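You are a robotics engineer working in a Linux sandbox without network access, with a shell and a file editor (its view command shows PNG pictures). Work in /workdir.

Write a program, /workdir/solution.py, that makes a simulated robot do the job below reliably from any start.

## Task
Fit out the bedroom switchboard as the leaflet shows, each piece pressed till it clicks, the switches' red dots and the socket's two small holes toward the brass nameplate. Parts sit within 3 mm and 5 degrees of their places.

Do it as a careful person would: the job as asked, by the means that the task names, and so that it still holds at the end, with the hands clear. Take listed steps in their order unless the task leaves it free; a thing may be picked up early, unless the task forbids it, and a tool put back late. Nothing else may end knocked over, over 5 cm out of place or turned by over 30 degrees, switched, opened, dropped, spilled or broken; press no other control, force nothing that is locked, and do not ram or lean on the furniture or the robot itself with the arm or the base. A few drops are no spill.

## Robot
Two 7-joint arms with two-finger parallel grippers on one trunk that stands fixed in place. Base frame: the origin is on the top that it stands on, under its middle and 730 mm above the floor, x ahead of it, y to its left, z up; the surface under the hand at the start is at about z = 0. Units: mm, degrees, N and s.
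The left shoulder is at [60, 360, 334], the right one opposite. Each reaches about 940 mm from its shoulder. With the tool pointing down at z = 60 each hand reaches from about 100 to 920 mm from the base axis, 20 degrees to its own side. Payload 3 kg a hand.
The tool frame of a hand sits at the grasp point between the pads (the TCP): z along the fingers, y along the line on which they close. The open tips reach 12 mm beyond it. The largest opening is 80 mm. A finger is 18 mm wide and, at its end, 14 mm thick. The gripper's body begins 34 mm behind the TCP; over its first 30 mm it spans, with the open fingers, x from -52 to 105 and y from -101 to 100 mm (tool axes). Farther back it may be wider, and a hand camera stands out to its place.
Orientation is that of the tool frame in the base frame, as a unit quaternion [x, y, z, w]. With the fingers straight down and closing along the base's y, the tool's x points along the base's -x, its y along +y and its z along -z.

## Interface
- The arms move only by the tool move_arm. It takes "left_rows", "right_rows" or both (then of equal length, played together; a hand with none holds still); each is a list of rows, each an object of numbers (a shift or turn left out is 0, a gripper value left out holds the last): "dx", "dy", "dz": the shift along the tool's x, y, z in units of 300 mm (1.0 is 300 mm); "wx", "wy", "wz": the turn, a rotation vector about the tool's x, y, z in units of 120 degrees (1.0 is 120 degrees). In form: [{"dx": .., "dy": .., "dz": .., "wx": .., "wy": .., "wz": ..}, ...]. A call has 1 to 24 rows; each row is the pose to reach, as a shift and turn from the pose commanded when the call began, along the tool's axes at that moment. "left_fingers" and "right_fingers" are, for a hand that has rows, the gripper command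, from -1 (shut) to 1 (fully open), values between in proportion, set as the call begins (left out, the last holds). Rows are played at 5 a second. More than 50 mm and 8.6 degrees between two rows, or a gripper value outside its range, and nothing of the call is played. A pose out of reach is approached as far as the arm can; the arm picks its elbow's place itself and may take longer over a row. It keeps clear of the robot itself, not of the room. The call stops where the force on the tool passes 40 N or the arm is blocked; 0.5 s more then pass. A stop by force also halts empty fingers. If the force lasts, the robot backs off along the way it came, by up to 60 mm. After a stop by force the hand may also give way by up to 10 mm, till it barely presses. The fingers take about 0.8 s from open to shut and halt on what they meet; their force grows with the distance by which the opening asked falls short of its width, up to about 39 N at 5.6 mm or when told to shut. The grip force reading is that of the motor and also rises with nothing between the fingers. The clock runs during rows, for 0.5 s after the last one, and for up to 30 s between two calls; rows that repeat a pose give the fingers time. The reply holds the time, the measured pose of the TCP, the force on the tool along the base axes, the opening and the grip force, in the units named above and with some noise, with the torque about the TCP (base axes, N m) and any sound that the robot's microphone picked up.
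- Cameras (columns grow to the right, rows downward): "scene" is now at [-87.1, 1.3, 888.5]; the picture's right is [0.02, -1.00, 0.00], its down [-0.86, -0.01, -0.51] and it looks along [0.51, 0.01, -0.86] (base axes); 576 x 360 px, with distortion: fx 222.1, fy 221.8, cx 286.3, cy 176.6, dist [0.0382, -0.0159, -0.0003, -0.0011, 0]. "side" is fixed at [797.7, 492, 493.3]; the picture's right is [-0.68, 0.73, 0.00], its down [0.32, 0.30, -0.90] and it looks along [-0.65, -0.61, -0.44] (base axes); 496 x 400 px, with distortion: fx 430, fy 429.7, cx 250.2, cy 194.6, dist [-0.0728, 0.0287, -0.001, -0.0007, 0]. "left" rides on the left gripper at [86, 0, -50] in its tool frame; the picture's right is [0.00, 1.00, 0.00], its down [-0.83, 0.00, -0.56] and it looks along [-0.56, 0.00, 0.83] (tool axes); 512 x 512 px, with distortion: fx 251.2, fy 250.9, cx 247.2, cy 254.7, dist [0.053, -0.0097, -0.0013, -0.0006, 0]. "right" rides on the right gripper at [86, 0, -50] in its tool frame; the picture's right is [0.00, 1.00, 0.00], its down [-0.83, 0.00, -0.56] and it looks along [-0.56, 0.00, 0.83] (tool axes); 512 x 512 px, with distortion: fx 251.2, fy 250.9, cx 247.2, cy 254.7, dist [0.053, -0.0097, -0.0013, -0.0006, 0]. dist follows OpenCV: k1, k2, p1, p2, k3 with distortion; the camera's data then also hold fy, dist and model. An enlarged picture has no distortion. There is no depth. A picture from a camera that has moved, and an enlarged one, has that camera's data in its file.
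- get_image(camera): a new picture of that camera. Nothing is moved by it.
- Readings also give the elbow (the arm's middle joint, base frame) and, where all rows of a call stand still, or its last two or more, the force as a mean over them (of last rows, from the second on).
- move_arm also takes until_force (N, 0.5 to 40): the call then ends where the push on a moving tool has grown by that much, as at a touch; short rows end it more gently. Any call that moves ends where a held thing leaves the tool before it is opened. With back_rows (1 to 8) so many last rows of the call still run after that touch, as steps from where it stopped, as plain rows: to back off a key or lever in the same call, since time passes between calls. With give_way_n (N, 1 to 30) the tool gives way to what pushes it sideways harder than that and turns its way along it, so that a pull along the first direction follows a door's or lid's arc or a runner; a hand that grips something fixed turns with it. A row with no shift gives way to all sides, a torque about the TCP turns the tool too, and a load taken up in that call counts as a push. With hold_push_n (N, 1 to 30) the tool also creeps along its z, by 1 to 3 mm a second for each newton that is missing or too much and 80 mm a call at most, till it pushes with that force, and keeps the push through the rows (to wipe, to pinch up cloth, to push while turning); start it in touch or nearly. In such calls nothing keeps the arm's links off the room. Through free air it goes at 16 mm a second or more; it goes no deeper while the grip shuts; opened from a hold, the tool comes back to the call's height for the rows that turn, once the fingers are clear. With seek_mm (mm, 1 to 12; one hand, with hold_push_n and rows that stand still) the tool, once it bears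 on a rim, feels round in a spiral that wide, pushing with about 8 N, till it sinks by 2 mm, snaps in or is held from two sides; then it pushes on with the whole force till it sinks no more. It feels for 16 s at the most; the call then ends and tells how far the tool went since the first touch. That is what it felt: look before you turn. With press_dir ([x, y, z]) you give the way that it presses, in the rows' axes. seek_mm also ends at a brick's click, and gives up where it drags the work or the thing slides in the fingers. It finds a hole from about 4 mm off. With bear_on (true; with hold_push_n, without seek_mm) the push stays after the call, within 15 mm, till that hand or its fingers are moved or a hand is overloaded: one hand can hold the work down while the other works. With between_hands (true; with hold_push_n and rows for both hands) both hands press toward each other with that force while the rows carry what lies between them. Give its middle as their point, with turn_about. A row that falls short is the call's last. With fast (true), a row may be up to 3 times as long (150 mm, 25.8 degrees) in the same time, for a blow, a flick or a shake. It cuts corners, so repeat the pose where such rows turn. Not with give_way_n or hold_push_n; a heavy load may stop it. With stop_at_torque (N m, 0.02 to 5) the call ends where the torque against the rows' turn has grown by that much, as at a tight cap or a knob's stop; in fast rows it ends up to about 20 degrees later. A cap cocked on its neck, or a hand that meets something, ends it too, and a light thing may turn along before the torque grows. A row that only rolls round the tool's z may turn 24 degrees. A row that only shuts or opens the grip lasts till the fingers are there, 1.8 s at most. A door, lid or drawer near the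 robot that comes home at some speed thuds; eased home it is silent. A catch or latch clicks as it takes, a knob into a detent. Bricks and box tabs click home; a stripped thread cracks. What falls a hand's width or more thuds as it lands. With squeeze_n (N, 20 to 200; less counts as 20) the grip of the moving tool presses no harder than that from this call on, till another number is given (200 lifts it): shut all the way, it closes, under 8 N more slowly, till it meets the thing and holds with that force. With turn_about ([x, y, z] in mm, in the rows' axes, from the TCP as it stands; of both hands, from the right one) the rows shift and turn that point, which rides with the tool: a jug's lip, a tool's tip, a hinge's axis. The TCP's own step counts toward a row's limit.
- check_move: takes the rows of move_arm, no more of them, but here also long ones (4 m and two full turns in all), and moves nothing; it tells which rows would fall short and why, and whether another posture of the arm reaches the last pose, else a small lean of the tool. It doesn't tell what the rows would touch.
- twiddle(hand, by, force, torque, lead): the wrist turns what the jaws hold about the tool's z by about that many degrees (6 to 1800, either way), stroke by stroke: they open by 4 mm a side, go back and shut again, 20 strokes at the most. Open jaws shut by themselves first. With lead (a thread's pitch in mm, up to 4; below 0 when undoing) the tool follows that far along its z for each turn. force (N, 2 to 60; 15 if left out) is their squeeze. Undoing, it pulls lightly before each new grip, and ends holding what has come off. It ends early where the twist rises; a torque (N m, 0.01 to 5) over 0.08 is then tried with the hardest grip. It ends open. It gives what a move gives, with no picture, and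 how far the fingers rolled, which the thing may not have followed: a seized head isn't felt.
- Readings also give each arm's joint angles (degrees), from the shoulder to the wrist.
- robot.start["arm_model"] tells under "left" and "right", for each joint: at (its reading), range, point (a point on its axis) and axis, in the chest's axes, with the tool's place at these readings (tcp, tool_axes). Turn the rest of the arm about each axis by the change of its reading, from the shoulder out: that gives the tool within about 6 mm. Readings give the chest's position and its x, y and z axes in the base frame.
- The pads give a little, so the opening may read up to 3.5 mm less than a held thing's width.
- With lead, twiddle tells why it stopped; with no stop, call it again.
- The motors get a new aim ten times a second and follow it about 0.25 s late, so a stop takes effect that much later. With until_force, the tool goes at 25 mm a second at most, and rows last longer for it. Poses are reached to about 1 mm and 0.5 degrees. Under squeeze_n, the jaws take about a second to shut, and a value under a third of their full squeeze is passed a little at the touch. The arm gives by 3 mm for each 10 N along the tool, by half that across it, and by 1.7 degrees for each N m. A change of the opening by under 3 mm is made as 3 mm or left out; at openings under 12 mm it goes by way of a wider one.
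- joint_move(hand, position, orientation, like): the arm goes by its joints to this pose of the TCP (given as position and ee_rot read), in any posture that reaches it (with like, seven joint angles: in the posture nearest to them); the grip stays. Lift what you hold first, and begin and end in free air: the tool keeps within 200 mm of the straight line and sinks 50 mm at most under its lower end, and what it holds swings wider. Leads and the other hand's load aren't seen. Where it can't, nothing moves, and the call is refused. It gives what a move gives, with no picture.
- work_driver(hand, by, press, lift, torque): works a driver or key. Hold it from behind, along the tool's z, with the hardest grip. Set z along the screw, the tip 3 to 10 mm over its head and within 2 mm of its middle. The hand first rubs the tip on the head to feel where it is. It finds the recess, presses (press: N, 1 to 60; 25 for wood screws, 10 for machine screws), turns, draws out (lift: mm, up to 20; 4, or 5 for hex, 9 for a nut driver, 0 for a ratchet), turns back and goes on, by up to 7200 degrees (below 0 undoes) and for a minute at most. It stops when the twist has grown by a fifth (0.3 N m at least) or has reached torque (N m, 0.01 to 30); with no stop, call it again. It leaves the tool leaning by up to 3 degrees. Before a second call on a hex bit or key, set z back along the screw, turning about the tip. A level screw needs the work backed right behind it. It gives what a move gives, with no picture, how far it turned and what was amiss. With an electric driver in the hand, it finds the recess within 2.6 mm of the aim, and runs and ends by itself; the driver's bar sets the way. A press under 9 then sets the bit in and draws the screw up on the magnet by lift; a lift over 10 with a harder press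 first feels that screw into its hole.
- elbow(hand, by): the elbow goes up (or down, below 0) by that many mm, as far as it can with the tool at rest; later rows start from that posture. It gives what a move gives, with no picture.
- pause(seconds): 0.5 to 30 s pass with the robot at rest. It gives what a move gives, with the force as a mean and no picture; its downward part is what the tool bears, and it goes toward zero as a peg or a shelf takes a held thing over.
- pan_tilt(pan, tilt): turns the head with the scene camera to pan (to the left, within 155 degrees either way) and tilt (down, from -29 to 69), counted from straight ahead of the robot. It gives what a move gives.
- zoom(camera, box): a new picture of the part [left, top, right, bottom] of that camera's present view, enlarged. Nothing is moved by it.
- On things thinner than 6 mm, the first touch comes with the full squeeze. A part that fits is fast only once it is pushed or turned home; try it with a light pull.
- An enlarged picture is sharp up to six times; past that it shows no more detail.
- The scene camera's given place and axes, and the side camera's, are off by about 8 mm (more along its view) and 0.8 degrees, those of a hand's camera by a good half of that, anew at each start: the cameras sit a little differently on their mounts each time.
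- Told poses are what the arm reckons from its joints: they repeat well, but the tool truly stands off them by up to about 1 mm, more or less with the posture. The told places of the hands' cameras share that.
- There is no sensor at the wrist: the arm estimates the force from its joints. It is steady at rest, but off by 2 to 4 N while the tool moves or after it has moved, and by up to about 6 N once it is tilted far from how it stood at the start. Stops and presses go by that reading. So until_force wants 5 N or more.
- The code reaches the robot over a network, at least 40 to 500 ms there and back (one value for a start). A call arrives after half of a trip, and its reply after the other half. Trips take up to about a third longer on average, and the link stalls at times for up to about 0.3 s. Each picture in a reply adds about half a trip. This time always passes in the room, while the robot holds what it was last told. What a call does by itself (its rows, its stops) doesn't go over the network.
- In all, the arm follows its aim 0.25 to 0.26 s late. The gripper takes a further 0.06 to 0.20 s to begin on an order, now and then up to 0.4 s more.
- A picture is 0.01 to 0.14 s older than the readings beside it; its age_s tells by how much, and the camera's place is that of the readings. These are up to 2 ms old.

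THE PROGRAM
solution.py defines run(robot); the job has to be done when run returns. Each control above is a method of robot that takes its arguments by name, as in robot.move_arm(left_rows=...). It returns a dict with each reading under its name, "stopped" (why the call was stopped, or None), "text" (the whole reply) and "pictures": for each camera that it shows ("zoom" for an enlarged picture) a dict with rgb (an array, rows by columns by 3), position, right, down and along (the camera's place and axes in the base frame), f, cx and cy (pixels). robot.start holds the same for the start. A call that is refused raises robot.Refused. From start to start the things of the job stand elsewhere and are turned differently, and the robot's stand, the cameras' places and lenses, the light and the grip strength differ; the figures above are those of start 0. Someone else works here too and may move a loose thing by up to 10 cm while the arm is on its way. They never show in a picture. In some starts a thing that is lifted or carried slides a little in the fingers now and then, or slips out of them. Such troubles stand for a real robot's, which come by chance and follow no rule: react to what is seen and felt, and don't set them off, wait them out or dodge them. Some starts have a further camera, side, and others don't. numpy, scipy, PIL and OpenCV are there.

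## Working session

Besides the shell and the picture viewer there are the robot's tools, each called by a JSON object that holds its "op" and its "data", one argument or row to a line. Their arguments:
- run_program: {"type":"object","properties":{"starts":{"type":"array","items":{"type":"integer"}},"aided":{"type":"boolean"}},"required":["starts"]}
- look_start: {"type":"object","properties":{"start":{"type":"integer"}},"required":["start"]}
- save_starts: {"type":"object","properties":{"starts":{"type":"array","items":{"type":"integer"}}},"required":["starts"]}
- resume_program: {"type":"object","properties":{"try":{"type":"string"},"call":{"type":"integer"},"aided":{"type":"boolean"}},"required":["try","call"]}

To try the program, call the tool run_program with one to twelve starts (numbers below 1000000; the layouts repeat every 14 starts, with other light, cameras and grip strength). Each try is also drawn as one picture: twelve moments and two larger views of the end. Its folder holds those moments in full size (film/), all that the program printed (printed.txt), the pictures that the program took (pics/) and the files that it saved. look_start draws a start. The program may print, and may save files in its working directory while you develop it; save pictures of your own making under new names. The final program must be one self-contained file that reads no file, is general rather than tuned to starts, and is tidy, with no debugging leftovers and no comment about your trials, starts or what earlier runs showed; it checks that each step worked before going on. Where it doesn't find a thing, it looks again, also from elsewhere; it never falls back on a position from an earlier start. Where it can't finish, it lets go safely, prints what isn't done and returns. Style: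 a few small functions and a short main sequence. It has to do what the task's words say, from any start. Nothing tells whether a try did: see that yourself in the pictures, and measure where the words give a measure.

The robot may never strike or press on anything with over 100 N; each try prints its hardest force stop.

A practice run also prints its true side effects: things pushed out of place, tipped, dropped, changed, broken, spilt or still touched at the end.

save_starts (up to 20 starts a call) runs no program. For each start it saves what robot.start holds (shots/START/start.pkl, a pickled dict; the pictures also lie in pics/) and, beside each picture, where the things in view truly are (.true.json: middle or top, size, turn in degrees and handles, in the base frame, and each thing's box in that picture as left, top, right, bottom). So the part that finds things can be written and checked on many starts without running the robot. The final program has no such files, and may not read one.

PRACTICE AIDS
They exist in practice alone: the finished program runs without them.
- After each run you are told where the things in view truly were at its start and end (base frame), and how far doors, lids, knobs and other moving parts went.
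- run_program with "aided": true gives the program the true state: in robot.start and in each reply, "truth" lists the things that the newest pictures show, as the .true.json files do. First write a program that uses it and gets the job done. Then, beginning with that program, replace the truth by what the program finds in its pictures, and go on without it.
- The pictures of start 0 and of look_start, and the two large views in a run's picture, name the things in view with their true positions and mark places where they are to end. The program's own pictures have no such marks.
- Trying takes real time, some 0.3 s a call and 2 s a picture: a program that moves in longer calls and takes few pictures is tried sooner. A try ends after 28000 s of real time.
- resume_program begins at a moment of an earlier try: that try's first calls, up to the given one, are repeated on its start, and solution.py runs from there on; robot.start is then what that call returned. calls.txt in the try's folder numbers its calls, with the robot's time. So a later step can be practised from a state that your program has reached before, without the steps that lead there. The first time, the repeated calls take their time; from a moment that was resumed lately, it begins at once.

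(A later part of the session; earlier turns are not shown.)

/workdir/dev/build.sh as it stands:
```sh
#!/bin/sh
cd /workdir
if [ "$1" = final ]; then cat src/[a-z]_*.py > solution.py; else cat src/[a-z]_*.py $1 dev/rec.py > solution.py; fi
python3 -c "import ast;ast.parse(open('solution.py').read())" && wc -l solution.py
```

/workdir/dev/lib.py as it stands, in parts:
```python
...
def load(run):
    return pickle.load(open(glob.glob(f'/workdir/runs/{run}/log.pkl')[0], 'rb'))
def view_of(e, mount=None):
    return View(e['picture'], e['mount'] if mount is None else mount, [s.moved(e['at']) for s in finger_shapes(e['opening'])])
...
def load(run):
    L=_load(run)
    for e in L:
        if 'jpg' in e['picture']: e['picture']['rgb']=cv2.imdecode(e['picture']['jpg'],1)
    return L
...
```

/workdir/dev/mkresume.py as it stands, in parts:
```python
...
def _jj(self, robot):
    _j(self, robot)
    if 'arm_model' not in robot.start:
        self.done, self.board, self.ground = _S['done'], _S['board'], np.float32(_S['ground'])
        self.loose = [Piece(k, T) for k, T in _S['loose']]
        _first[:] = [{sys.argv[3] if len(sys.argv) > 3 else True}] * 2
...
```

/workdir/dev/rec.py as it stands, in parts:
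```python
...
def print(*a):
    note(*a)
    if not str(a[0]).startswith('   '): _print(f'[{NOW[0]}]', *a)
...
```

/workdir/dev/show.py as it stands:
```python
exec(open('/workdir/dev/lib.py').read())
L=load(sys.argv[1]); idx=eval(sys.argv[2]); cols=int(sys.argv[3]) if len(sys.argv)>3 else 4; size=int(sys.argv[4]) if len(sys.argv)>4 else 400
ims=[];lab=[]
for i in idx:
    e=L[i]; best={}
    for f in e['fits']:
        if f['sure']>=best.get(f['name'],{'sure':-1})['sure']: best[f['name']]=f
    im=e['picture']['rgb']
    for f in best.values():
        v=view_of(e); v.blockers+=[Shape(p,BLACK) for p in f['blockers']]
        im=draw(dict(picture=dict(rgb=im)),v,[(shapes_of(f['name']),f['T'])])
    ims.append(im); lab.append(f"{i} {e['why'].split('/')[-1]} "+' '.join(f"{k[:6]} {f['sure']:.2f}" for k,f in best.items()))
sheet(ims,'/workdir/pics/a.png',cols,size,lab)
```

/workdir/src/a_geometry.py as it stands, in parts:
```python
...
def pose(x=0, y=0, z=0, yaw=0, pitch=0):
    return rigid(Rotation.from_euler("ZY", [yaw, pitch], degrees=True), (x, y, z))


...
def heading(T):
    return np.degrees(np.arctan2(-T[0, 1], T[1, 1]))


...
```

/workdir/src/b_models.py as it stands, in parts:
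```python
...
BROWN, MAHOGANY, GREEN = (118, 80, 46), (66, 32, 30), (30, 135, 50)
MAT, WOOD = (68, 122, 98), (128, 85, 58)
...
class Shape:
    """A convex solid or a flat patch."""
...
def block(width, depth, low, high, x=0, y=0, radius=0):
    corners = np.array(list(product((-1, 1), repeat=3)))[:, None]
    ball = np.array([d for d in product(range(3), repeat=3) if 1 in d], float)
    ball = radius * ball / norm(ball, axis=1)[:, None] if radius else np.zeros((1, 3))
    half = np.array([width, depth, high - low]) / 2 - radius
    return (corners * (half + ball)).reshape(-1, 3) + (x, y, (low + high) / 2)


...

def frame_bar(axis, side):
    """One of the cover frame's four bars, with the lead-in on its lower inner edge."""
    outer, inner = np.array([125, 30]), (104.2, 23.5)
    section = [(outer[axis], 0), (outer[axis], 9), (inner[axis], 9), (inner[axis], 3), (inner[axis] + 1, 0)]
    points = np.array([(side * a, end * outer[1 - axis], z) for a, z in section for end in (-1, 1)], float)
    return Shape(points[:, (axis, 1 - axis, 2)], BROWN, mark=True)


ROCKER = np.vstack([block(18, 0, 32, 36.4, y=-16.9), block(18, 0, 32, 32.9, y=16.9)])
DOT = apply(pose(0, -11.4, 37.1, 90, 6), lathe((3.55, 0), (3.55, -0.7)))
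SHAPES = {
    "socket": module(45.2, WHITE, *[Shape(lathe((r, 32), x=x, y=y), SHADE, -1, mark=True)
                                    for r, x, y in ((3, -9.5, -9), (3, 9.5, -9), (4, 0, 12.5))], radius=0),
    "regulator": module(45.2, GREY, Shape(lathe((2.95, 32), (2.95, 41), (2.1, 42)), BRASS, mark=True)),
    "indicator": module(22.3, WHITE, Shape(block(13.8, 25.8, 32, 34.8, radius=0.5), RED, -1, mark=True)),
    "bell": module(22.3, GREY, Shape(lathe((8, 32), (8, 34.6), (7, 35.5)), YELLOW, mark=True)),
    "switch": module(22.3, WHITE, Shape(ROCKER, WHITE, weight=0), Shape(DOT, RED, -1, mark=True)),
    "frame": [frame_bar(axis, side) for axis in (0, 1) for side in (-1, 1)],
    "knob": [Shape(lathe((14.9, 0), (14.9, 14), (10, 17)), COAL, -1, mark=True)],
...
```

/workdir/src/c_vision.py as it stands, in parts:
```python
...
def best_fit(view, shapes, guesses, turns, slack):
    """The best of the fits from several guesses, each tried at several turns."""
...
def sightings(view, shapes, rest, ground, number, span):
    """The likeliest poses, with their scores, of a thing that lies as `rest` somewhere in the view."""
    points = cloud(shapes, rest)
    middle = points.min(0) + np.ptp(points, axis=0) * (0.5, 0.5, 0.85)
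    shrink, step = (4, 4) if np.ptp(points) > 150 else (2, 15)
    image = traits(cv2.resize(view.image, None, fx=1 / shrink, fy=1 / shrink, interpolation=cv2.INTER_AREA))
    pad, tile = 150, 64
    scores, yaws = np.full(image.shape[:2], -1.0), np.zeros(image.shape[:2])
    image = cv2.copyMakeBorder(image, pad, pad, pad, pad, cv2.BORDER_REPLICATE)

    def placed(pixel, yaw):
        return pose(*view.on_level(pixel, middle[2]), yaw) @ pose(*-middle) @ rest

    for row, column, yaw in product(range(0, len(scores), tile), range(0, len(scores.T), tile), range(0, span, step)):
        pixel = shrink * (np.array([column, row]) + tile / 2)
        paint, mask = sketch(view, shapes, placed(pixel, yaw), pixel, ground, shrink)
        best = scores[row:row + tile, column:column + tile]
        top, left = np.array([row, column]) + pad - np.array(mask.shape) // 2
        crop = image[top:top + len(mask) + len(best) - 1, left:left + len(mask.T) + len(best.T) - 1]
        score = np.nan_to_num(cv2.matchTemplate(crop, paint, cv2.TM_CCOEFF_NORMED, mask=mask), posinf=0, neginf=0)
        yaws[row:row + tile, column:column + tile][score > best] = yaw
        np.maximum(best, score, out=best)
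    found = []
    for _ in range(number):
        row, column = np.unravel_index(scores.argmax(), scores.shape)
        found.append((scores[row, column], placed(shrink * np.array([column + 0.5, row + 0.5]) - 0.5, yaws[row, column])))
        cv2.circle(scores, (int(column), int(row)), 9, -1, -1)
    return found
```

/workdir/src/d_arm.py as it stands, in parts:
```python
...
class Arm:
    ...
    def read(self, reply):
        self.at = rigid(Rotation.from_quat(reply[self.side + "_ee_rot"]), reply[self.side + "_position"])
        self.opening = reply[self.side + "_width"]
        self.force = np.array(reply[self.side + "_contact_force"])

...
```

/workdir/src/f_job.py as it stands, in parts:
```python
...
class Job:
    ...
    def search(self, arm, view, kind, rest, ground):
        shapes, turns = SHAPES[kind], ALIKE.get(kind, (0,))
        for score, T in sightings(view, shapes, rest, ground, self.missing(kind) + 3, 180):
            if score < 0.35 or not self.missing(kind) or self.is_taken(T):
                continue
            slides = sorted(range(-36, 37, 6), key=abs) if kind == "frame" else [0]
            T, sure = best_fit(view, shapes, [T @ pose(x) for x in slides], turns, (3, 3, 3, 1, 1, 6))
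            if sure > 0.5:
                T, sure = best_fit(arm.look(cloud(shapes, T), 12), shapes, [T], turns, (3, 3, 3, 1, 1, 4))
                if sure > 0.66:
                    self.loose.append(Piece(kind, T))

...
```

View /workdir/pics/a.png

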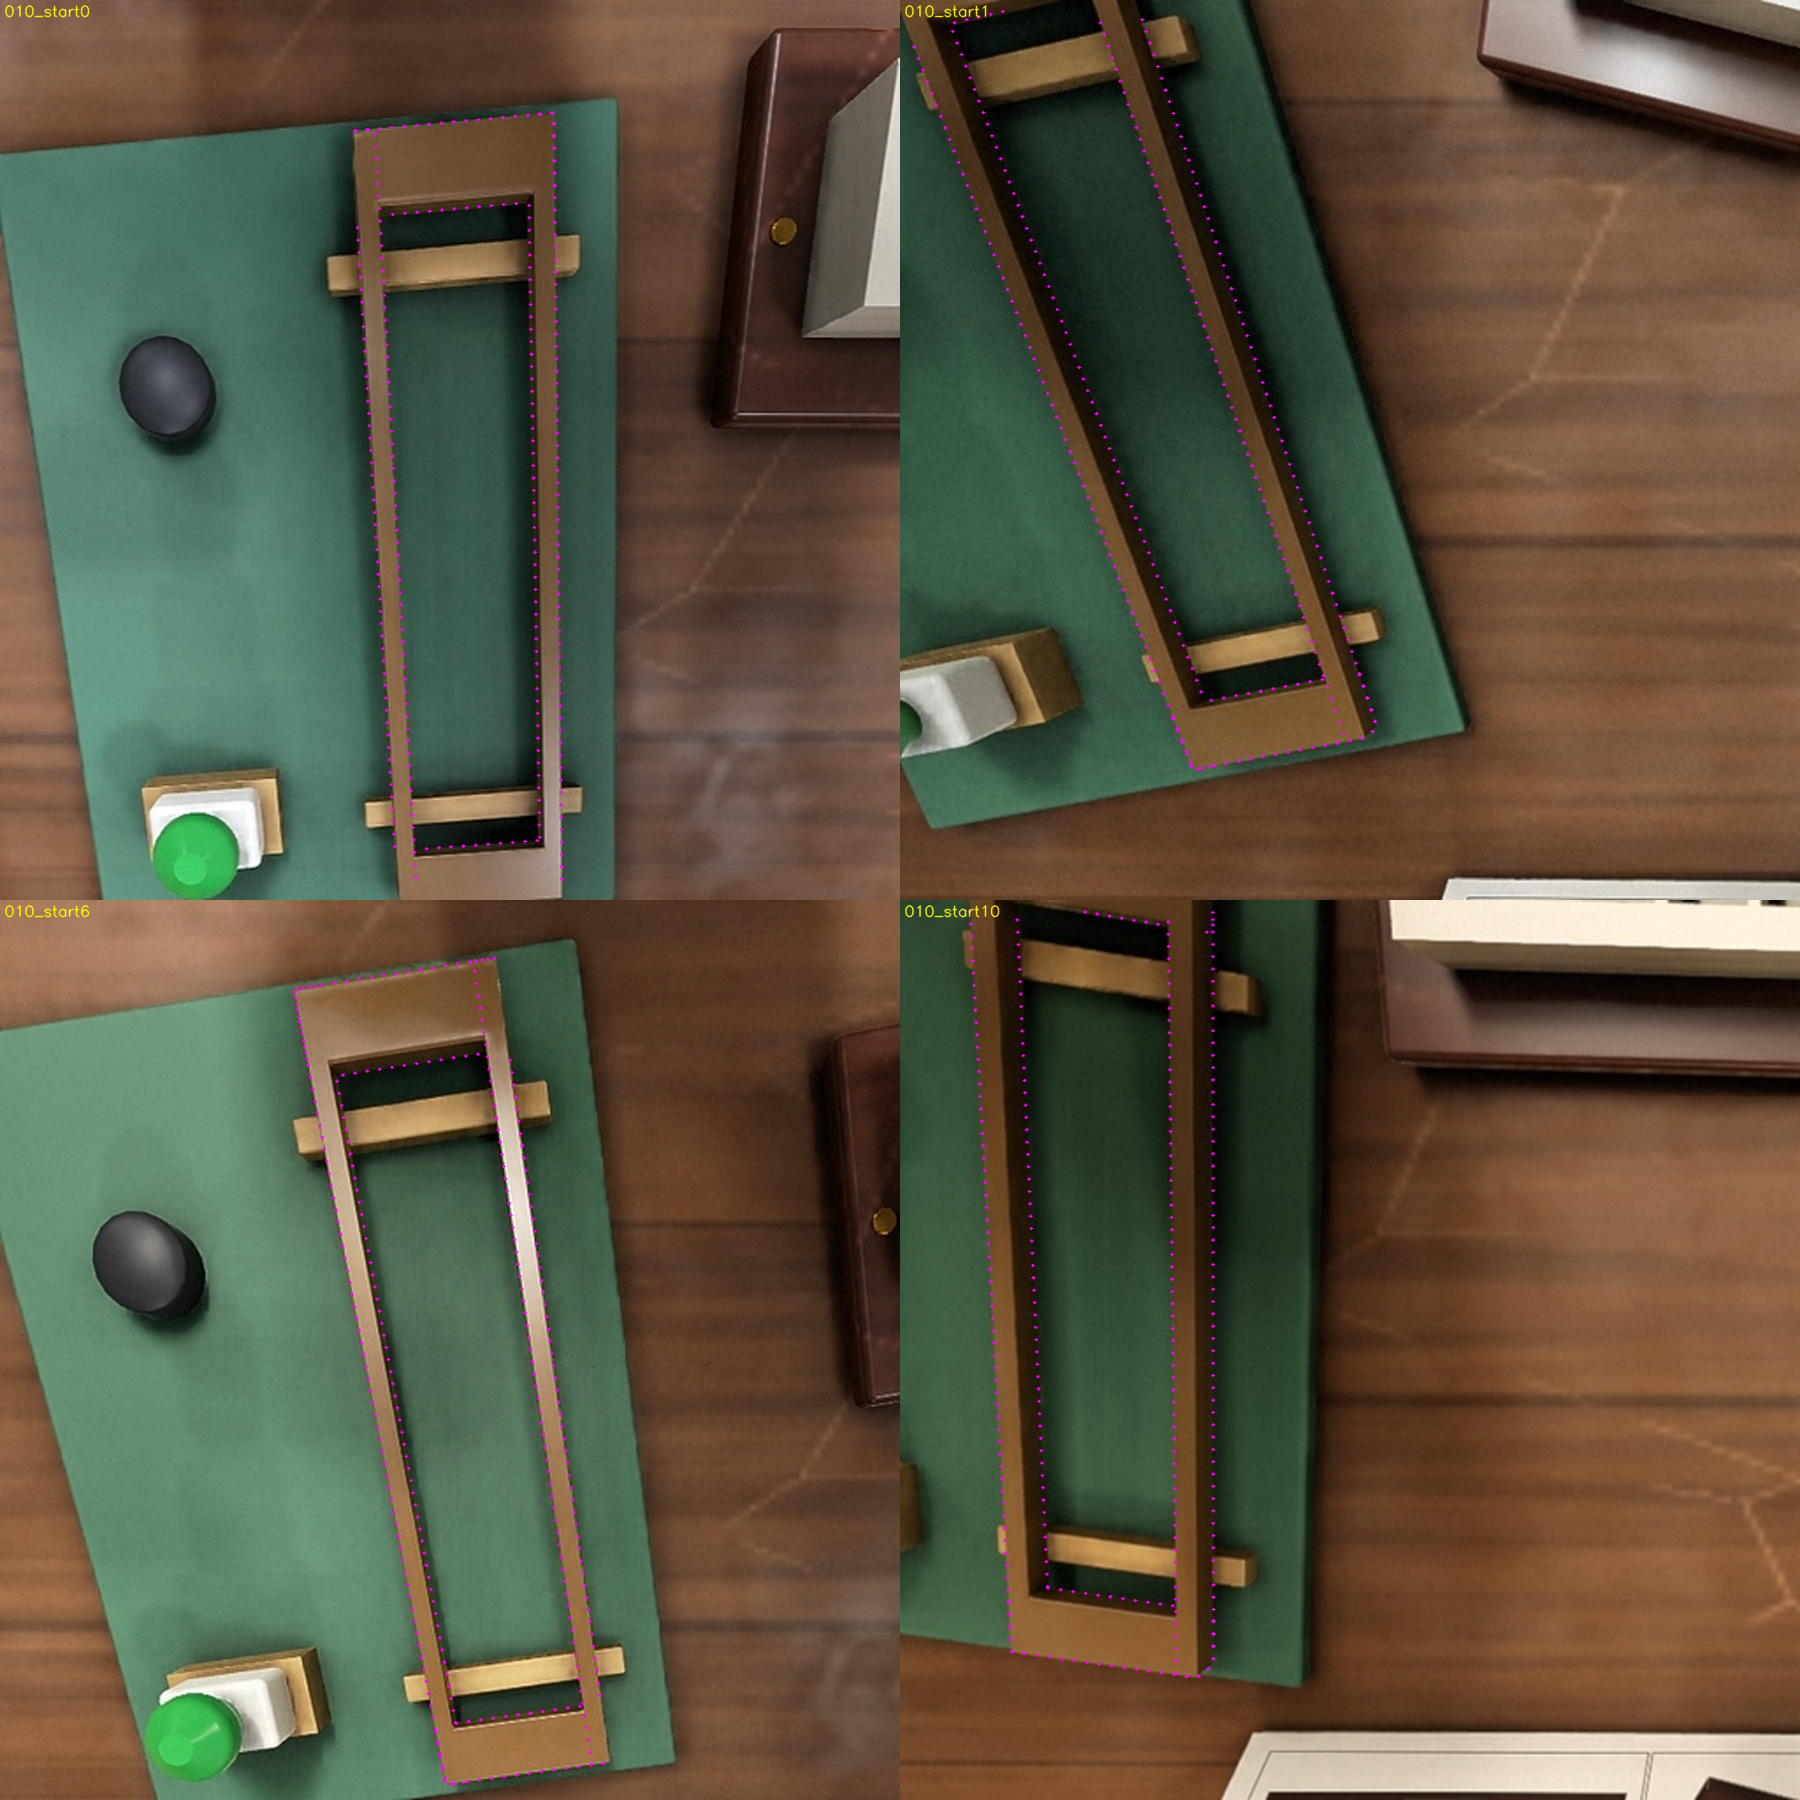

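```bash
cd /workdir && cat > dev/sub.py <<'E'
def sub(path, old, new, n=1):
    s=open('/workdir/'+path).read(); assert s.count(old)>=1, (path, old); open('/workdir/'+path,'w').write(s.replace(old,new,n))
G,B,V,A,P,J=['src/'+n+'.py' for n in 'a_geometry b_models c_vision d_arm e_plan f_job'.split()]
E
python3 - <<'E'
exec(open('/workdir/dev/sub.py').read())
s=open('/workdir/'+B).read()
a=s.index('def frame_bar'); b=s.index('ROCKER =')
sub(B,s[a:b],'''def frame_bar(width, depth, x, y):
    """One of the cover frame's four bars, which shows best by its top."""
    return [Shape(block(width, depth, 0, 9, x, y), BROWN, weight=0),
            Shape(block(width, depth, 9, 9, x, y), BROWN, mark=True)]


''')
sub(B,'''[frame_bar(axis, side) for axis in (0, 1) for side in (-1, 1)]''','''[*frame_bar(208.4, 6.5, 0, -26.75), *frame_bar(208.4, 6.5, 0, 26.75),
              *frame_bar(20.8, 60, -114.6, 0), *frame_bar(20.8, 60, 114.6, 0)]''')
sub(V,'pad, tile = 150, 64','pad, tile = 150, 128 // shrink')
E
python3 /tmp/f.py | cut -c1-200; python3 - <<'E'
exec(open('/workdir/dev/lib.py').read())
for r in ('010_start0','010_start1','010_start6','010_start10'):
    L=load(r); n=0
    for i,e in enumerate(L):
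        fs=[f for f in e['fits'] if f['name']=='frame']
        if fs and e['side']=='right' and 'lookout' in e['why'] and n<1:
            n+=1; v=view_of(e); t0=time.time()
            for score,T in sightings(v,SHAPES['frame'],pose(z=16),MAT,4,180):
                T2,sure=best_fit(v,SHAPES['frame'],[T@pose(x) for x in sorted(range(-36,37,6),key=abs)],(0,),(3,3,3,1,1,6))
                print(r,i,round(score,2),T[:3,3],round(heading(T)),'->',T2[:3,3],round(heading(T2),1),round(sure,2),round(time.time()-t0,1))
E
```

```text
010_start0 19 right lookout [ 304.45 -314.85   15.82] 5.1 0.96 ((0.9), (0.96), [((1.15), np.float32(1.54)), ((1.2), np.float32(1.58)), ((1.12), np.float32(1.53)), ((1.14), np.float32(1.59))])
010_start0 20 right search [ 304.74 -314.6    16.29] 5.1 0.97 ((1.7), (0.97), [((1.17), np.float32(1.57)), ((1.18), np.float32(1.57)), ((1.16), np.float32(1.55)), ((1.09), np.float32(1.5))])
010_start0 23 left lookout [ 303.89 -314.03   15.6 ] 3.9 0.95 ((0.8), (0.95), [((1.2), np.float32(1.49)), ((0.99), np.float32(1.52))])
010_start0 25 right lookout [ 304.41 -314.73   15.84] 5.1 0.97 ((0.9), (0.97), [((1.18), np.float32(1.54)), ((1.17), np.float32(1.57)), ((1.2), np.float32(1.52)), ((1.14), np.float32(1.57))])
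010_start0 26 right search [ 304.69 -314.4    16.29] 5.1 0.97 ((1.7), (0.97), [((1.17), np.float32(1.56)), ((1.18), np.float32(1.54)), ((1.16), np.float32(1.56)), ((1.09), np.float32(1.5))])
010_start1 20 right lookout [ 318.81 -238.44   15.06] 10.7 0.95 ((0.9), (0.95), [((1.18), np.float32(1.48)), ((1.18), np.float32(1.48)), ((0.98), np.float32(1.44)), ((1.14), np.float32(1.55))])
010_start1 23 left lookout [ 318.16 -238.3    15.08] 11.5 0.98 ((0.9), (0.98), [((1.18), np.float32(1.42)), ((1.18), np.float32(1.47)), ((1.2), np.float32(1.43)), ((1.14), np.float32(1.43))])
010_start1 24 left search [ 317.87 -237.43   15.28] 11.4 0.97 ((1.9), (0.97), [((1.18), np.float32(1.5)), ((1.17), np.float32(1.52)), ((1.15), np.float32(1.44))])
010_start1 26 right lookout [ 318.86 -238.3    15.05] 10.7 0.95 ((0.9), (0.95), [((1.16), np.float32(1.48)), ((1.18), np.float32(1.47)), ((1.03), np.float32(1.42)), ((1.14), np.float32(1.55))])
010_start1 29 right lookout [ 320.16 -238.08   15.06] 10.7 0.95 ((0.9), (0.95), [((1.17), np.float32(1.5)), ((1.0), np.float32(1.45)), ((1.2), np.float32(1.57))])
010_start6 19 right lookout [ 298.2  -396.09   15.92] 8.6 0.97 ((0.9), (0.97), [((1.18), np.float32(1.53)), ((1.2), np.float32(1.52)), ((1.16), np.float32(1.55)), ((1.09), np.float32(1.45))])
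010_start6 20 right search [ 298.31 -395.75   16.04] 8.6 0.94 ((1.8), (0.94), [((1.16), np.float32(1.57)), ((1.18), np.float32(1.5)), ((0.96), np.float32(1.56)), ((1.14), np.float32(1.44))])
010_start6 21 right search [ 298.59 -395.72   15.76] 8.6 0.97 ((1.8), (0.97), [((1.17), np.float32(1.59)), ((1.18), np.float32(1.5)), ((1.15), np.float32(1.44))])
010_start6 26 right lookout [ 298.12 -396.15   15.74] 8.5 0.97 ((0.9), (0.97), [((1.18), np.float32(1.54)), ((1.18), np.float32(1.52)), ((1.16), np.float32(1.54)), ((1.09), np.float32(1.45))])
010_start6 27 right search [ 298.47 -395.85   15.96] 8.6 0.95 ((1.8), (0.95), [((1.16), np.float32(1.59)), ((1.17), np.float32(1.5)), ((1.07), np.float32(1.47)), ((1.14), np.float32(1.45))])
010_start10 18 right lookout [ 332.1  -254.93   15.74] -7.8 0.97 ((0.9), (0.97), [((1.16), np.float32(1.49)), ((1.18), np.float32(1.48)), ((1.11), np.float32(1.55)), ((1.2), np.float32(1.55))])
010_start10 21 left lookout [ 336.28 -254.17   14.87] -7.9 0.96 ((0.9), (0.96), [((1.14), np.float32(1.54)), ((1.18), np.float32(1.52)), ((1.11), np.float32(1.54)), ((1.2), np.float32(1.55))])
010_start10 22 left search [ 335.98 -253.34   15.64] -7.9 0.96 ((1.9), (0.96), [((1.19), np.float32(1.51)), ((1.17), np.float32(1.46)), ((1.15), np.float32(1.57))])
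010_start10 24 right lookout [ 332.44 -254.77   15.86] -7.8 0.97 ((0.9), (0.97), [((1.18), np.float32(1.52)), ((1.18), np.float32(1.44)), ((1.06), np.float32(1.54)), ((1.2), np.float32(1.56))])
010_start10 25 right search [ 332.75 -254.44   16.22] -7.8 0.97 ((1.8), (0.97), [((1.17), np.float32(1.53)), ((1.19), np.float32(1.45)), ((1.13), np.float32(1.55)), ((1.1), np.float32(1.59))])
010_start0 19 0.59 [ 304.94 -315.08   16.  ] 8 -> [ 304.41 -314.86   15.81] 5.2 0.96 6.1
010_start0 19 0.4 [ 263.54 -317.25   16.  ] 8 -> [ 303.91 -314.84   15.56] 5.1 0.97 6.6
010_start0 19 0.37 [ 344.81 -308.38   16.  ] 8 -> [ 304.71 -314.83   15.84] 5.2 0.96 7.0
010_start0 19 0.32 [ 316.88 -228.85   16.  ] 4 -> [ 292.75 -236.29   15.23] 5.1 0.4 7.6
010_start1 20 0.54 [ 318.59 -239.94   16.  ] 8 -> [ 318.9  -238.52   15.21] 10.7 0.96 6.2
010_start1 20 0.4 [ 280.67 -247.96   16.  ] 8 -> [ 251.14 -251.67   15.95] 10.7 0.6 6.8
010_start1 20 0.39 [ 359.15 -231.37   16.  ] 8 -> [ 319.63 -238.11   14.62] 10.9 0.97 7.2
010_start1 20 0.37 [ 730.76 -218.21   16.  ] 88 -> [ 730.85 -186.83   15.07] 95.7 0.31 7.7
010_start6 19 0.55 [ 297.82 -396.17   16.  ] 8 -> [ 298.12 -396.11   15.89] 8.6 0.97 6.3
010_start6 19 0.33 [ 337.04 -392.56   16.  ] 8 -> [ 298.31 -396.11   15.91] 8.5 0.97 6.8
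010_start6 19 0.33 [ 253.23 -403.58   16.  ] 8 -> [ 277.6  -399.2    16.06] 8.6 0.66 7.3
010_start6 19 0.29 [ 361.57 -563.99   16.  ] 8 -> [ 348.44 -557.07   11.35] 8.5 0.24 7.8
010_start10 18 0.53 [ 335.54 -255.89   16.  ] 172 -> [ 332.34 -255.06   15.96] 172.2 0.97 6.0
010_start10 18 0.42 [ 674.47 -460.46   16.  ] 92 -> [ 675.17 -424.52   18.42] 90.5 0.42 6.5
010_start10 18 0.4 [ 294.92 -250.91   16.  ] 172 -> [ 331.79 -254.99   15.96] 172.1 0.97 6.9
010_start10 18 0.39 [ 673.71 -400.82   16.  ] 92 -> [ 676.09 -430.68   17.75] 90.5 0.42 7.4
```

```bash
cd /workdir && sed -i 's/if sure > 0.66:/if sure > 0.68:/' src/f_job.py && dev/build.sh dev/resume.py
```

```text
1102 solution.py
```

{"op": "resume_program", "data": {
  "try": "010_start0",
  "call": 313,
  "aided": true
}}

```text
start 0: the program ran to its end; ended at 590 s after 0 calls; force stops 0; side effects: none; picture: runs/013_start0/film.png
truly, at the start (base frame, mm): empty switchboard middle [210.0, -84.0, 26.0], turned -91.0 degrees; indicator module middle [380.0, 245.0, 26.0], turned -90.0 degrees; bell module middle [210.0, 205.0, 26.0], turned -90.0 degrees; socket module middle [295.0, 255.0, 24.0], turned -90.0 degrees; regulator module middle [295.0, 155.0, 29.0], turned -90.0 degrees; switch module middle [210.0, 275.0, 27.0], turned -90.0 degrees; switch module middle [210.0, 135.0, 27.0], turned 90.0 degrees; switch module middle [380.0, 165.0, 27.0], turned -90.0 degrees; cover frame middle [306.0, -314.0, 21.0], turned 4.0 degrees; fan knob middle [253.0, -414.0, 17.0], turned -86.0 degrees; night light middle [398.0, -403.0, 45.0], turned -86.0 degrees; switchboard leaflet middle [557.0, -19.0, 133.0], turned -89.0 degrees; cover board middle [309.0, -359.0, 13.0],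 turned -86.0 degrees; module board middle [295.0, 205.0, 4.0], turned -90.0 degrees
truly, at the end (base frame, mm): empty switchboard middle [210.0, -85.0, 26.0], turned -90.0 degrees; indicator module middle [211.0, 7.0, 50.0], turned -90.0 degrees; bell module middle [210.0, -108.0, 50.0], turned 90.0 degrees; socket module middle [210.0, -50.0, 48.0], turned -90.0 degrees; regulator module middle [210.0, -165.0, 53.0], turned 89.0 degrees; switch module middle [210.0, -131.0, 51.0], turned -91.0 degrees; switch module middle [210.0, -85.0, 51.0], turned -90.0 degrees; switch module middle [211.0, -16.0, 51.0], turned -90.0 degrees; cover frame middle [306.0, -314.0, 21.0], turned 4.0 degrees; fan knob middle [253.0, -414.0, 17.0], turned -86.0 degrees; night light middle [398.0, -403.0, 45.0], turned -86.0 degrees; cover board middle [309.0, -359.0, 13.0], turned -86.0 degrees; switchboard leaflet middle [557.0, -19.0, 133.0], turned -89.0 degrees; module board middle [295.0, 205.0, 4.0], turned -90.0 degrees
[0] bot)
  File "solution.py", line 1067, in _ji
    def _ji(self, robot): JOB[0] = self; _job_init(self, robot)
                                         ~~~~~~~~~^^^^^^^^^^^^^
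  File "solution.py", line 1022, in _jj
    _j(self, robot)
    ~~^^^^^^^^^^^^^
  File "solution.py", line 704, in __init__
    self.arms = [Arm(robot, "left"), Arm(robot, "right")]
                 ~~~^^^^^^^^^^^^^^^
  File "solution.py", line 1019, in _ai
    if 'arm_model' in robot.start: return _a(self, robot, side)
                                          ~~^^^^^^^^^^^^^^^^^^^
  File "solution.py", line 423, in __init__
    self.lens = start["pictures"][side]
                ~~~~~~~~~~~~~~~~~^^^^^^
KeyError: 'left'

[0] views 0 sim 0s real 0s cpu 1s
```

```bash
cd /workdir && sed -i "s/if 'arm_model' in robot.start:/if robot.start.get('time') == 0:/; s/if 'arm_model' not in robot.start:/if robot.start.get('time') != 0:/" dev/mkresume.py && python3 dev/mkresume.py 010_start0 313 False && dev/build.sh dev/resume.py
```

```text
[(61, 0), (81, 1), (113, 2), (143, 3), (162, 3), (194, 4), (222, 5), (237, 5), (262, 6), (282, 6), (313, 7), (345, 7), (373, 7), (402, 7)]
1102 solution.py
```

{"op": "resume_program", "data": {
  "try": "010_start0",
  "call": 313,
  "aided": true
}}

```text
start 0: the program ran to its end; ended at 841 s after 119 calls; force stops 0; side effects: none; picture: runs/014_start0/film.png
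truly, at the start (base frame, mm): empty switchboard middle [210.0, -84.0, 26.0], turned -91.0 degrees; indicator module middle [380.0, 245.0, 26.0], turned -90.0 degrees; bell module middle [210.0, 205.0, 26.0], turned -90.0 degrees; socket module middle [295.0, 255.0, 24.0], turned -90.0 degrees; regulator module middle [295.0, 155.0, 29.0], turned -90.0 degrees; switch module middle [210.0, 275.0, 27.0], turned -90.0 degrees; switch module middle [210.0, 135.0, 27.0], turned 90.0 degrees; switch module middle [380.0, 165.0, 27.0], turned -90.0 degrees; cover frame middle [306.0, -314.0, 21.0], turned 4.0 degrees; fan knob middle [253.0, -414.0, 17.0], turned -86.0 degrees; night light middle [398.0, -403.0, 45.0], turned -86.0 degrees; switchboard leaflet middle [557.0, -19.0, 133.0], turned -89.0 degrees; cover board middle [309.0, -359.0, 13.0], turned -86.0 degrees; module board middle [295.0, 205.0, 4.0], turned -90.0 degrees
truly, at the end (base frame, mm): empty switchboard middle [210.0, -85.0, 26.0], turned -90.0 degrees; indicator module middle [211.0, 7.0, 50.0], turned -90.0 degrees; bell module middle [211.0, -108.0, 50.0], turned 90.0 degrees; socket module middle [211.0, -51.0, 48.0], turned -90.0 degrees; regulator module middle [210.0, -166.0, 53.0], turned 89.0 degrees; switch module middle [211.0, -131.0, 51.0], turned -91.0 degrees; switch module middle [211.0, -85.0, 51.0], turned -90.0 degrees; switch module middle [211.0, -16.0, 51.0], turned -90.0 degrees; cover frame middle [210.0, -85.0, 57.0], turned 90.0 degrees; fan knob middle [210.0, -166.0, 73.0], turned 35.0 degrees; night light middle [201.0, -50.0, 84.0], turned 90.0 degrees; cover board middle [309.0, -359.0, 13.0], turned -86.0 degrees
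[119] Done: 10
[119] views 28 sim 841s real 511s cpu 56s
```

```bash
cd /workdir && cut -c1-190 runs/014_start0/trace.txt; python3 dev/show.py 014_start0 "list(range(10,28))" 6 320
```

```text
[8 t606]   v1 survey/find_board board7 sure 0.93 moved [ 0.1  0.2 -0.1  0.1  0.1 -0.1] at [209.3 -83.8   0.3] -90.7
[8 t606]   v1 survey/find_board board7 sure 0.62 moved [ 0.1  0.2 -0.   0.1  0.  -0.1] at [209.4 -83.7   0.3] 89.3
[16 t654] MOVE frame [ 304.7 -314.1   16. ] left w60 yaw -175 lean -0 -> seat -91
[20 t677]   v7 pick/look frame sure 0.93 moved [ 1.8  0.8  0.  -0.  -0.  -1.3] at [ 306.5 -313.3   16. ] 3.9
[22 t681]   v8 pick/look frame sure 0.94 moved [ 0.2  0.   0.1 -0.   0.1 -0. ] at [ 306.7 -313.3   16.1] 3.8
[25 t685]   v9 pick/look frame sure 0.94 moved [-0.1 -0.8  0.3  0.1 -0.  -0.1] at [ 306.5 -312.2   15.7] 4.0
[27 t690]   v10 line_up/look frame sure 0.89 moved [-0.3  0.8  0.1 -0.3  0.2  0.1] at [209.7 -83.9  89.9] 89.3
[27 t690]   v10 line_up/look board7 sure 0.93 moved [-0.8 -0.9 -0.   0.1 -0.  -0.1] at [210.1 -84.5  -0. ] -90.8
[30 t693]   v11 line_up/look frame sure 0.89 moved [ 0.2  0.1 -0.1 -0.  -0.1 -0.1] at [210.  -83.9  68.6] 89.3
[30 t693]   v11 line_up/look board7 sure 0.93 moved [-0.3 -0.  -0.2  0.   0.1  0. ] at [210.1 -84.9  -0.2] -90.7
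[31 t695]    entry [-0.2  0.1 14.2 -0.1  0.2  0.1]
[32 t698]    in [ 0.1  0.3  1.1 -0.3 -0.1  0.1]
[33 t699]    press 0.9 [-2.7  1.8 10.3] False
[34 t700]    press 0.9 [-3.   3.2 13. ] False
[35 t702]     stopped:  | heard: snap [210.3, -55.8, 66.3] [-4.7, 3.8, 17.1] 59.0
[35 t702]    press -0.1 [-4.7  3.8 17.1] True
[39 t706]   v12 press/look board7 sure 0.98 moved [ 0.2 -0.3  0.2  0.  -0.1 -0.1] at [210.4 -84.6   0. ] -90.8
[39 t706]   v12 press/look frame sure 0.89 moved [-0.1  0.2 -0.6 -0.1 -0.1 -0. ] at [210.4 -84.5  51.4] 89.2
[39 t706]    seated [ 0.2  0.1 -0.6 -0.1  0.1 -0. ] 0.8884758364312267
[39 t706] MOVE knob [ 253.5 -414.1    7.5] right w29.7 yaw 1 lean 30 -> seat 119
[43 t718]   v13 pick/look knob sure 0.91 moved [-0.5  1.6  0.3  0.   0.  -0.1] at [ 253.  -412.5    7.9] 0.5
[45 t721]   v14 pick/look knob sure 1.00 moved [ 0.5 -0.6  0.  -0.  -0.  -0.1] at [ 253.5 -413.1    7.9] 0.4
[52 t730]   v15 pick/look knob sure 0.90 moved [ 0.1  0.1 -0.1 -0.1 -0.  -0.3] at [ 253.4 -412.9    8. ] 0.6
[55 t739]   v16 line_up/look knob sure 0.91 moved [ 1.2  0.2  0.7 -0.1  0.2 -0. ] at [ 211.3 -166.1   90.7] 119.2
[55 t739]   v16 line_up/look board8 sure 0.89 moved [-0.1  0.9  0.2  0.1 -0.   1.2] at [207.9 -85.2   0.2] -89.6
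[58 t742]   v17 line_up/look knob sure 0.77 moved [ 0.  -0.3 -0.2  0.1 -0.1 -0. ] at [ 210.7 -164.9   79.5] 120.2
[58 t742]   v17 line_up/look knob sure 0.77 moved [ 0.8 -0.3 -0.3  0.1 -2.4  0. ] at [ 210.7 -164.8   79.7] 120.2
[58 t742]   v17 line_up/look board8 sure 0.80 moved [-0.2 -0.3 -0.1  0.   0.1  0. ] at [208.2 -85.2  -0. ] -89.6
[62 t749]    entry [ 0.6 -0.1 11.8 -0.  -0.4 -0.2]
[63 t750]     stopped: row 4 (right hand): TOUCH | heard: None [205.5, -159.3, 89.2] [1.5, -0.3, 0.5] 29.5
[63 t750]    in [ 0.5  0.1  8.2 -0.  -0.4 -0.2]
[66 t753]   v18 line_up/look knob sure 0.77 moved [ 0.5  0.2  0.  -0.   0.1  0. ] at [ 209.2 -165.7   79. ] 120.7
[66 t753]   v18 line_up/look knob sure 0.82 moved [ 1.7  0.2 -0.2 -0.  -3.3 -0. ] at [ 209.3 -165.7   79.5] 120.8
[66 t753]   v18 line_up/look board8 sure 0.77 moved [-0.3 -0.1 -0.1  0.   0.1 -0. ] at [208.5 -85.5  -0.2] -89.6
[70 t760]    entry [ 0.2  0.2 12.3 -0.1 -0.5  0.3]
[71 t762]     stopped: row 5 (right hand): TOUCH | heard: None [205.6, -159.4, 88.9] [0.3, -0.2, -0.8] 29.5
[71 t762]    in [ 0.2  0.3  8.2 -0.  -0.3  0.3]
[74 t764]   v19 line_up/look knob sure 0.77 moved [-0.1 -0.  -0.3  0.  -0.1  0. ] at [ 209.  -165.6   78.5] 120.3
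[74 t764]   v19 line_up/look knob sure 0.84 moved [ 1.5 -0.1 -0.6  0.  -4.9 -0. ] at [ 209.  -165.5   79.1] 120.4
[74 t764]   v19 line_up/look board8 sure 0.80 moved [0.4 0.1 0.1 0.  0.  0.1] at [208.1 -85.3  -0.1] -89.5
[75 t767]    entry [-0.2  0.1 12.1 -0.2  0.  -0.1]
[76 t769]     stopped: row 5 (right hand): TOUCH | heard: None [205.7, -159.5, 88.4] [1.4, -0.4, 0.7] 29.5
[76 t769]    in [-0.2  0.1  7.9 -0.2  0.  -0.1]
[79 t771]   v20 line_up/look knob sure 0.83 moved [ 0.2 -0.3  0.4  0.   0.1 -0. ] at [ 209.5 -165.1   78.4] 120.7
[79 t771]   v20 line_up/look board8 sure 0.83 moved [-0.7 -0.  -0.1  0.  -0.  -0.1] at [208.5 -85.8  -0.3] -89.6
[83 t777]    entry [-0.3 -0.1 11.9  0.   0.   0.2]
[84 t779]    in [-0.1 -0.2  1.4  0.   0.   0.2]
[85 t781]    press 0.7 [ 0.9 -2.6  7.4] False
[86 t782]    press 0.3 [-0.5 -4.  15.2] False
[87 t783]     stopped:  | heard: snap [205.9, -160.0, 79.7] [-2.0, -3.3, 20.0] 29.5
[87 t783]    press -0.9 [-2.  -3.3 20. ] True
[91 t788]   v21 press/look board8 sure 0.88 moved [ 0.2  0.7  0.1  0.  -0.  -0.1] at [207.9 -86.   -0.1] -89.7
[91 t788]   v21 press/look knob sure 0.98 moved [-0.1 -0.1 -1.   0.  -0.   0. ] at [ 208.6 -166.5   63.6] 120.3
[91 t788]    seated [-0.1  0.1 -1.  -0.  -0.   0. ] 0.9767441860465116
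[91 t788] MOVE light [ 398.1 -401.4   10.6] right w36.2 yaw 5 lean -0 -> seat -180
[94 t795]   v22 pick/look light sure 0.98 moved [-0.3 -0.9  0.   0.  -0.   0.2] at [ 397.8 -402.3   10.7] 95.1
[96 t799]   v23 pick/look light sure 0.91 moved [ 0.3  0.2  0.4  0.1 -0.  -0. ] at [ 398.1 -402.1   11.1] 95.0
[99 t803]   v24 pick/look light sure 0.91 moved [ 0.4  0.1 -0.  -0.1 -0.1 -0.3] at [ 397.7 -401.4   11.1] 95.3
[102 t811]   v25 line_up/look light sure 0.91 moved [ 1.5  0.7 -0.2 -0.1 -0.3  0. ] at [200.2 -51.5  90.1] -89.7
[102 t811]   v25 line_up/look board9 sure 0.95 moved [0.2 2.5 0.6 0.  0.1 0.4] at [210.7 -86.1   0.4] -89.2
[105 t814]   v26 line_up/look light sure 0.82 moved [ 0.1  0.1 -0.  -0.1 -0.3  0. ] at [201.1 -51.6  68.2] -89.3
[105 t814]   v26 line_up/look board9 sure 0.96 moved [-0.   0.2 -0.   0.   0.1 -0.1] at [210.9 -86.1   0.3] -89.3
[109 t820]    entry [-0.1 -0.4 16.3 -0.2  0.1 -0.2]
[110 t823]     stopped: row 9 (right hand): TOUCH | heard: None [199.4, -50.5, 89.7] [1.9, -0.7, -1.8] 35.3
[110 t823]    in [-0.2 -0.5  4.3 -0.4  0.  -0.4]
[111 t824]    press 4.3 [-0.9 -4.5 10. ] False
[112 t825]    press 2.8 [-2.9 -6.3 16.4] False
[113 t827]     stopped:  | heard: snap [199.9, -50.1, 86.3] [-1.6, -4.8, 15.8] 35.3
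[113 t827]    press 0.9 [-1.6 -4.8 15.8] True
[117 t832]   v27 press/look board9 sure 1.00 moved [ 0.7 -0.  -0.   0.   0.   0.2] at [211.  -86.7   0.3] -89.1
[117 t832]   v27 press/look light sure 0.89 moved [-0.4  0.4  1.1 -0.  -0.  -0. ] at [201.2 -51.9  50.4] -89.2
[117 t832]    seated [-0.4 -0.4  1.1  0.  -0.  -0. ] 0.8918918918918919
[119 t841] Done: 10
[119 t841] views 28 sim 841s real 511s cpu 56s
```

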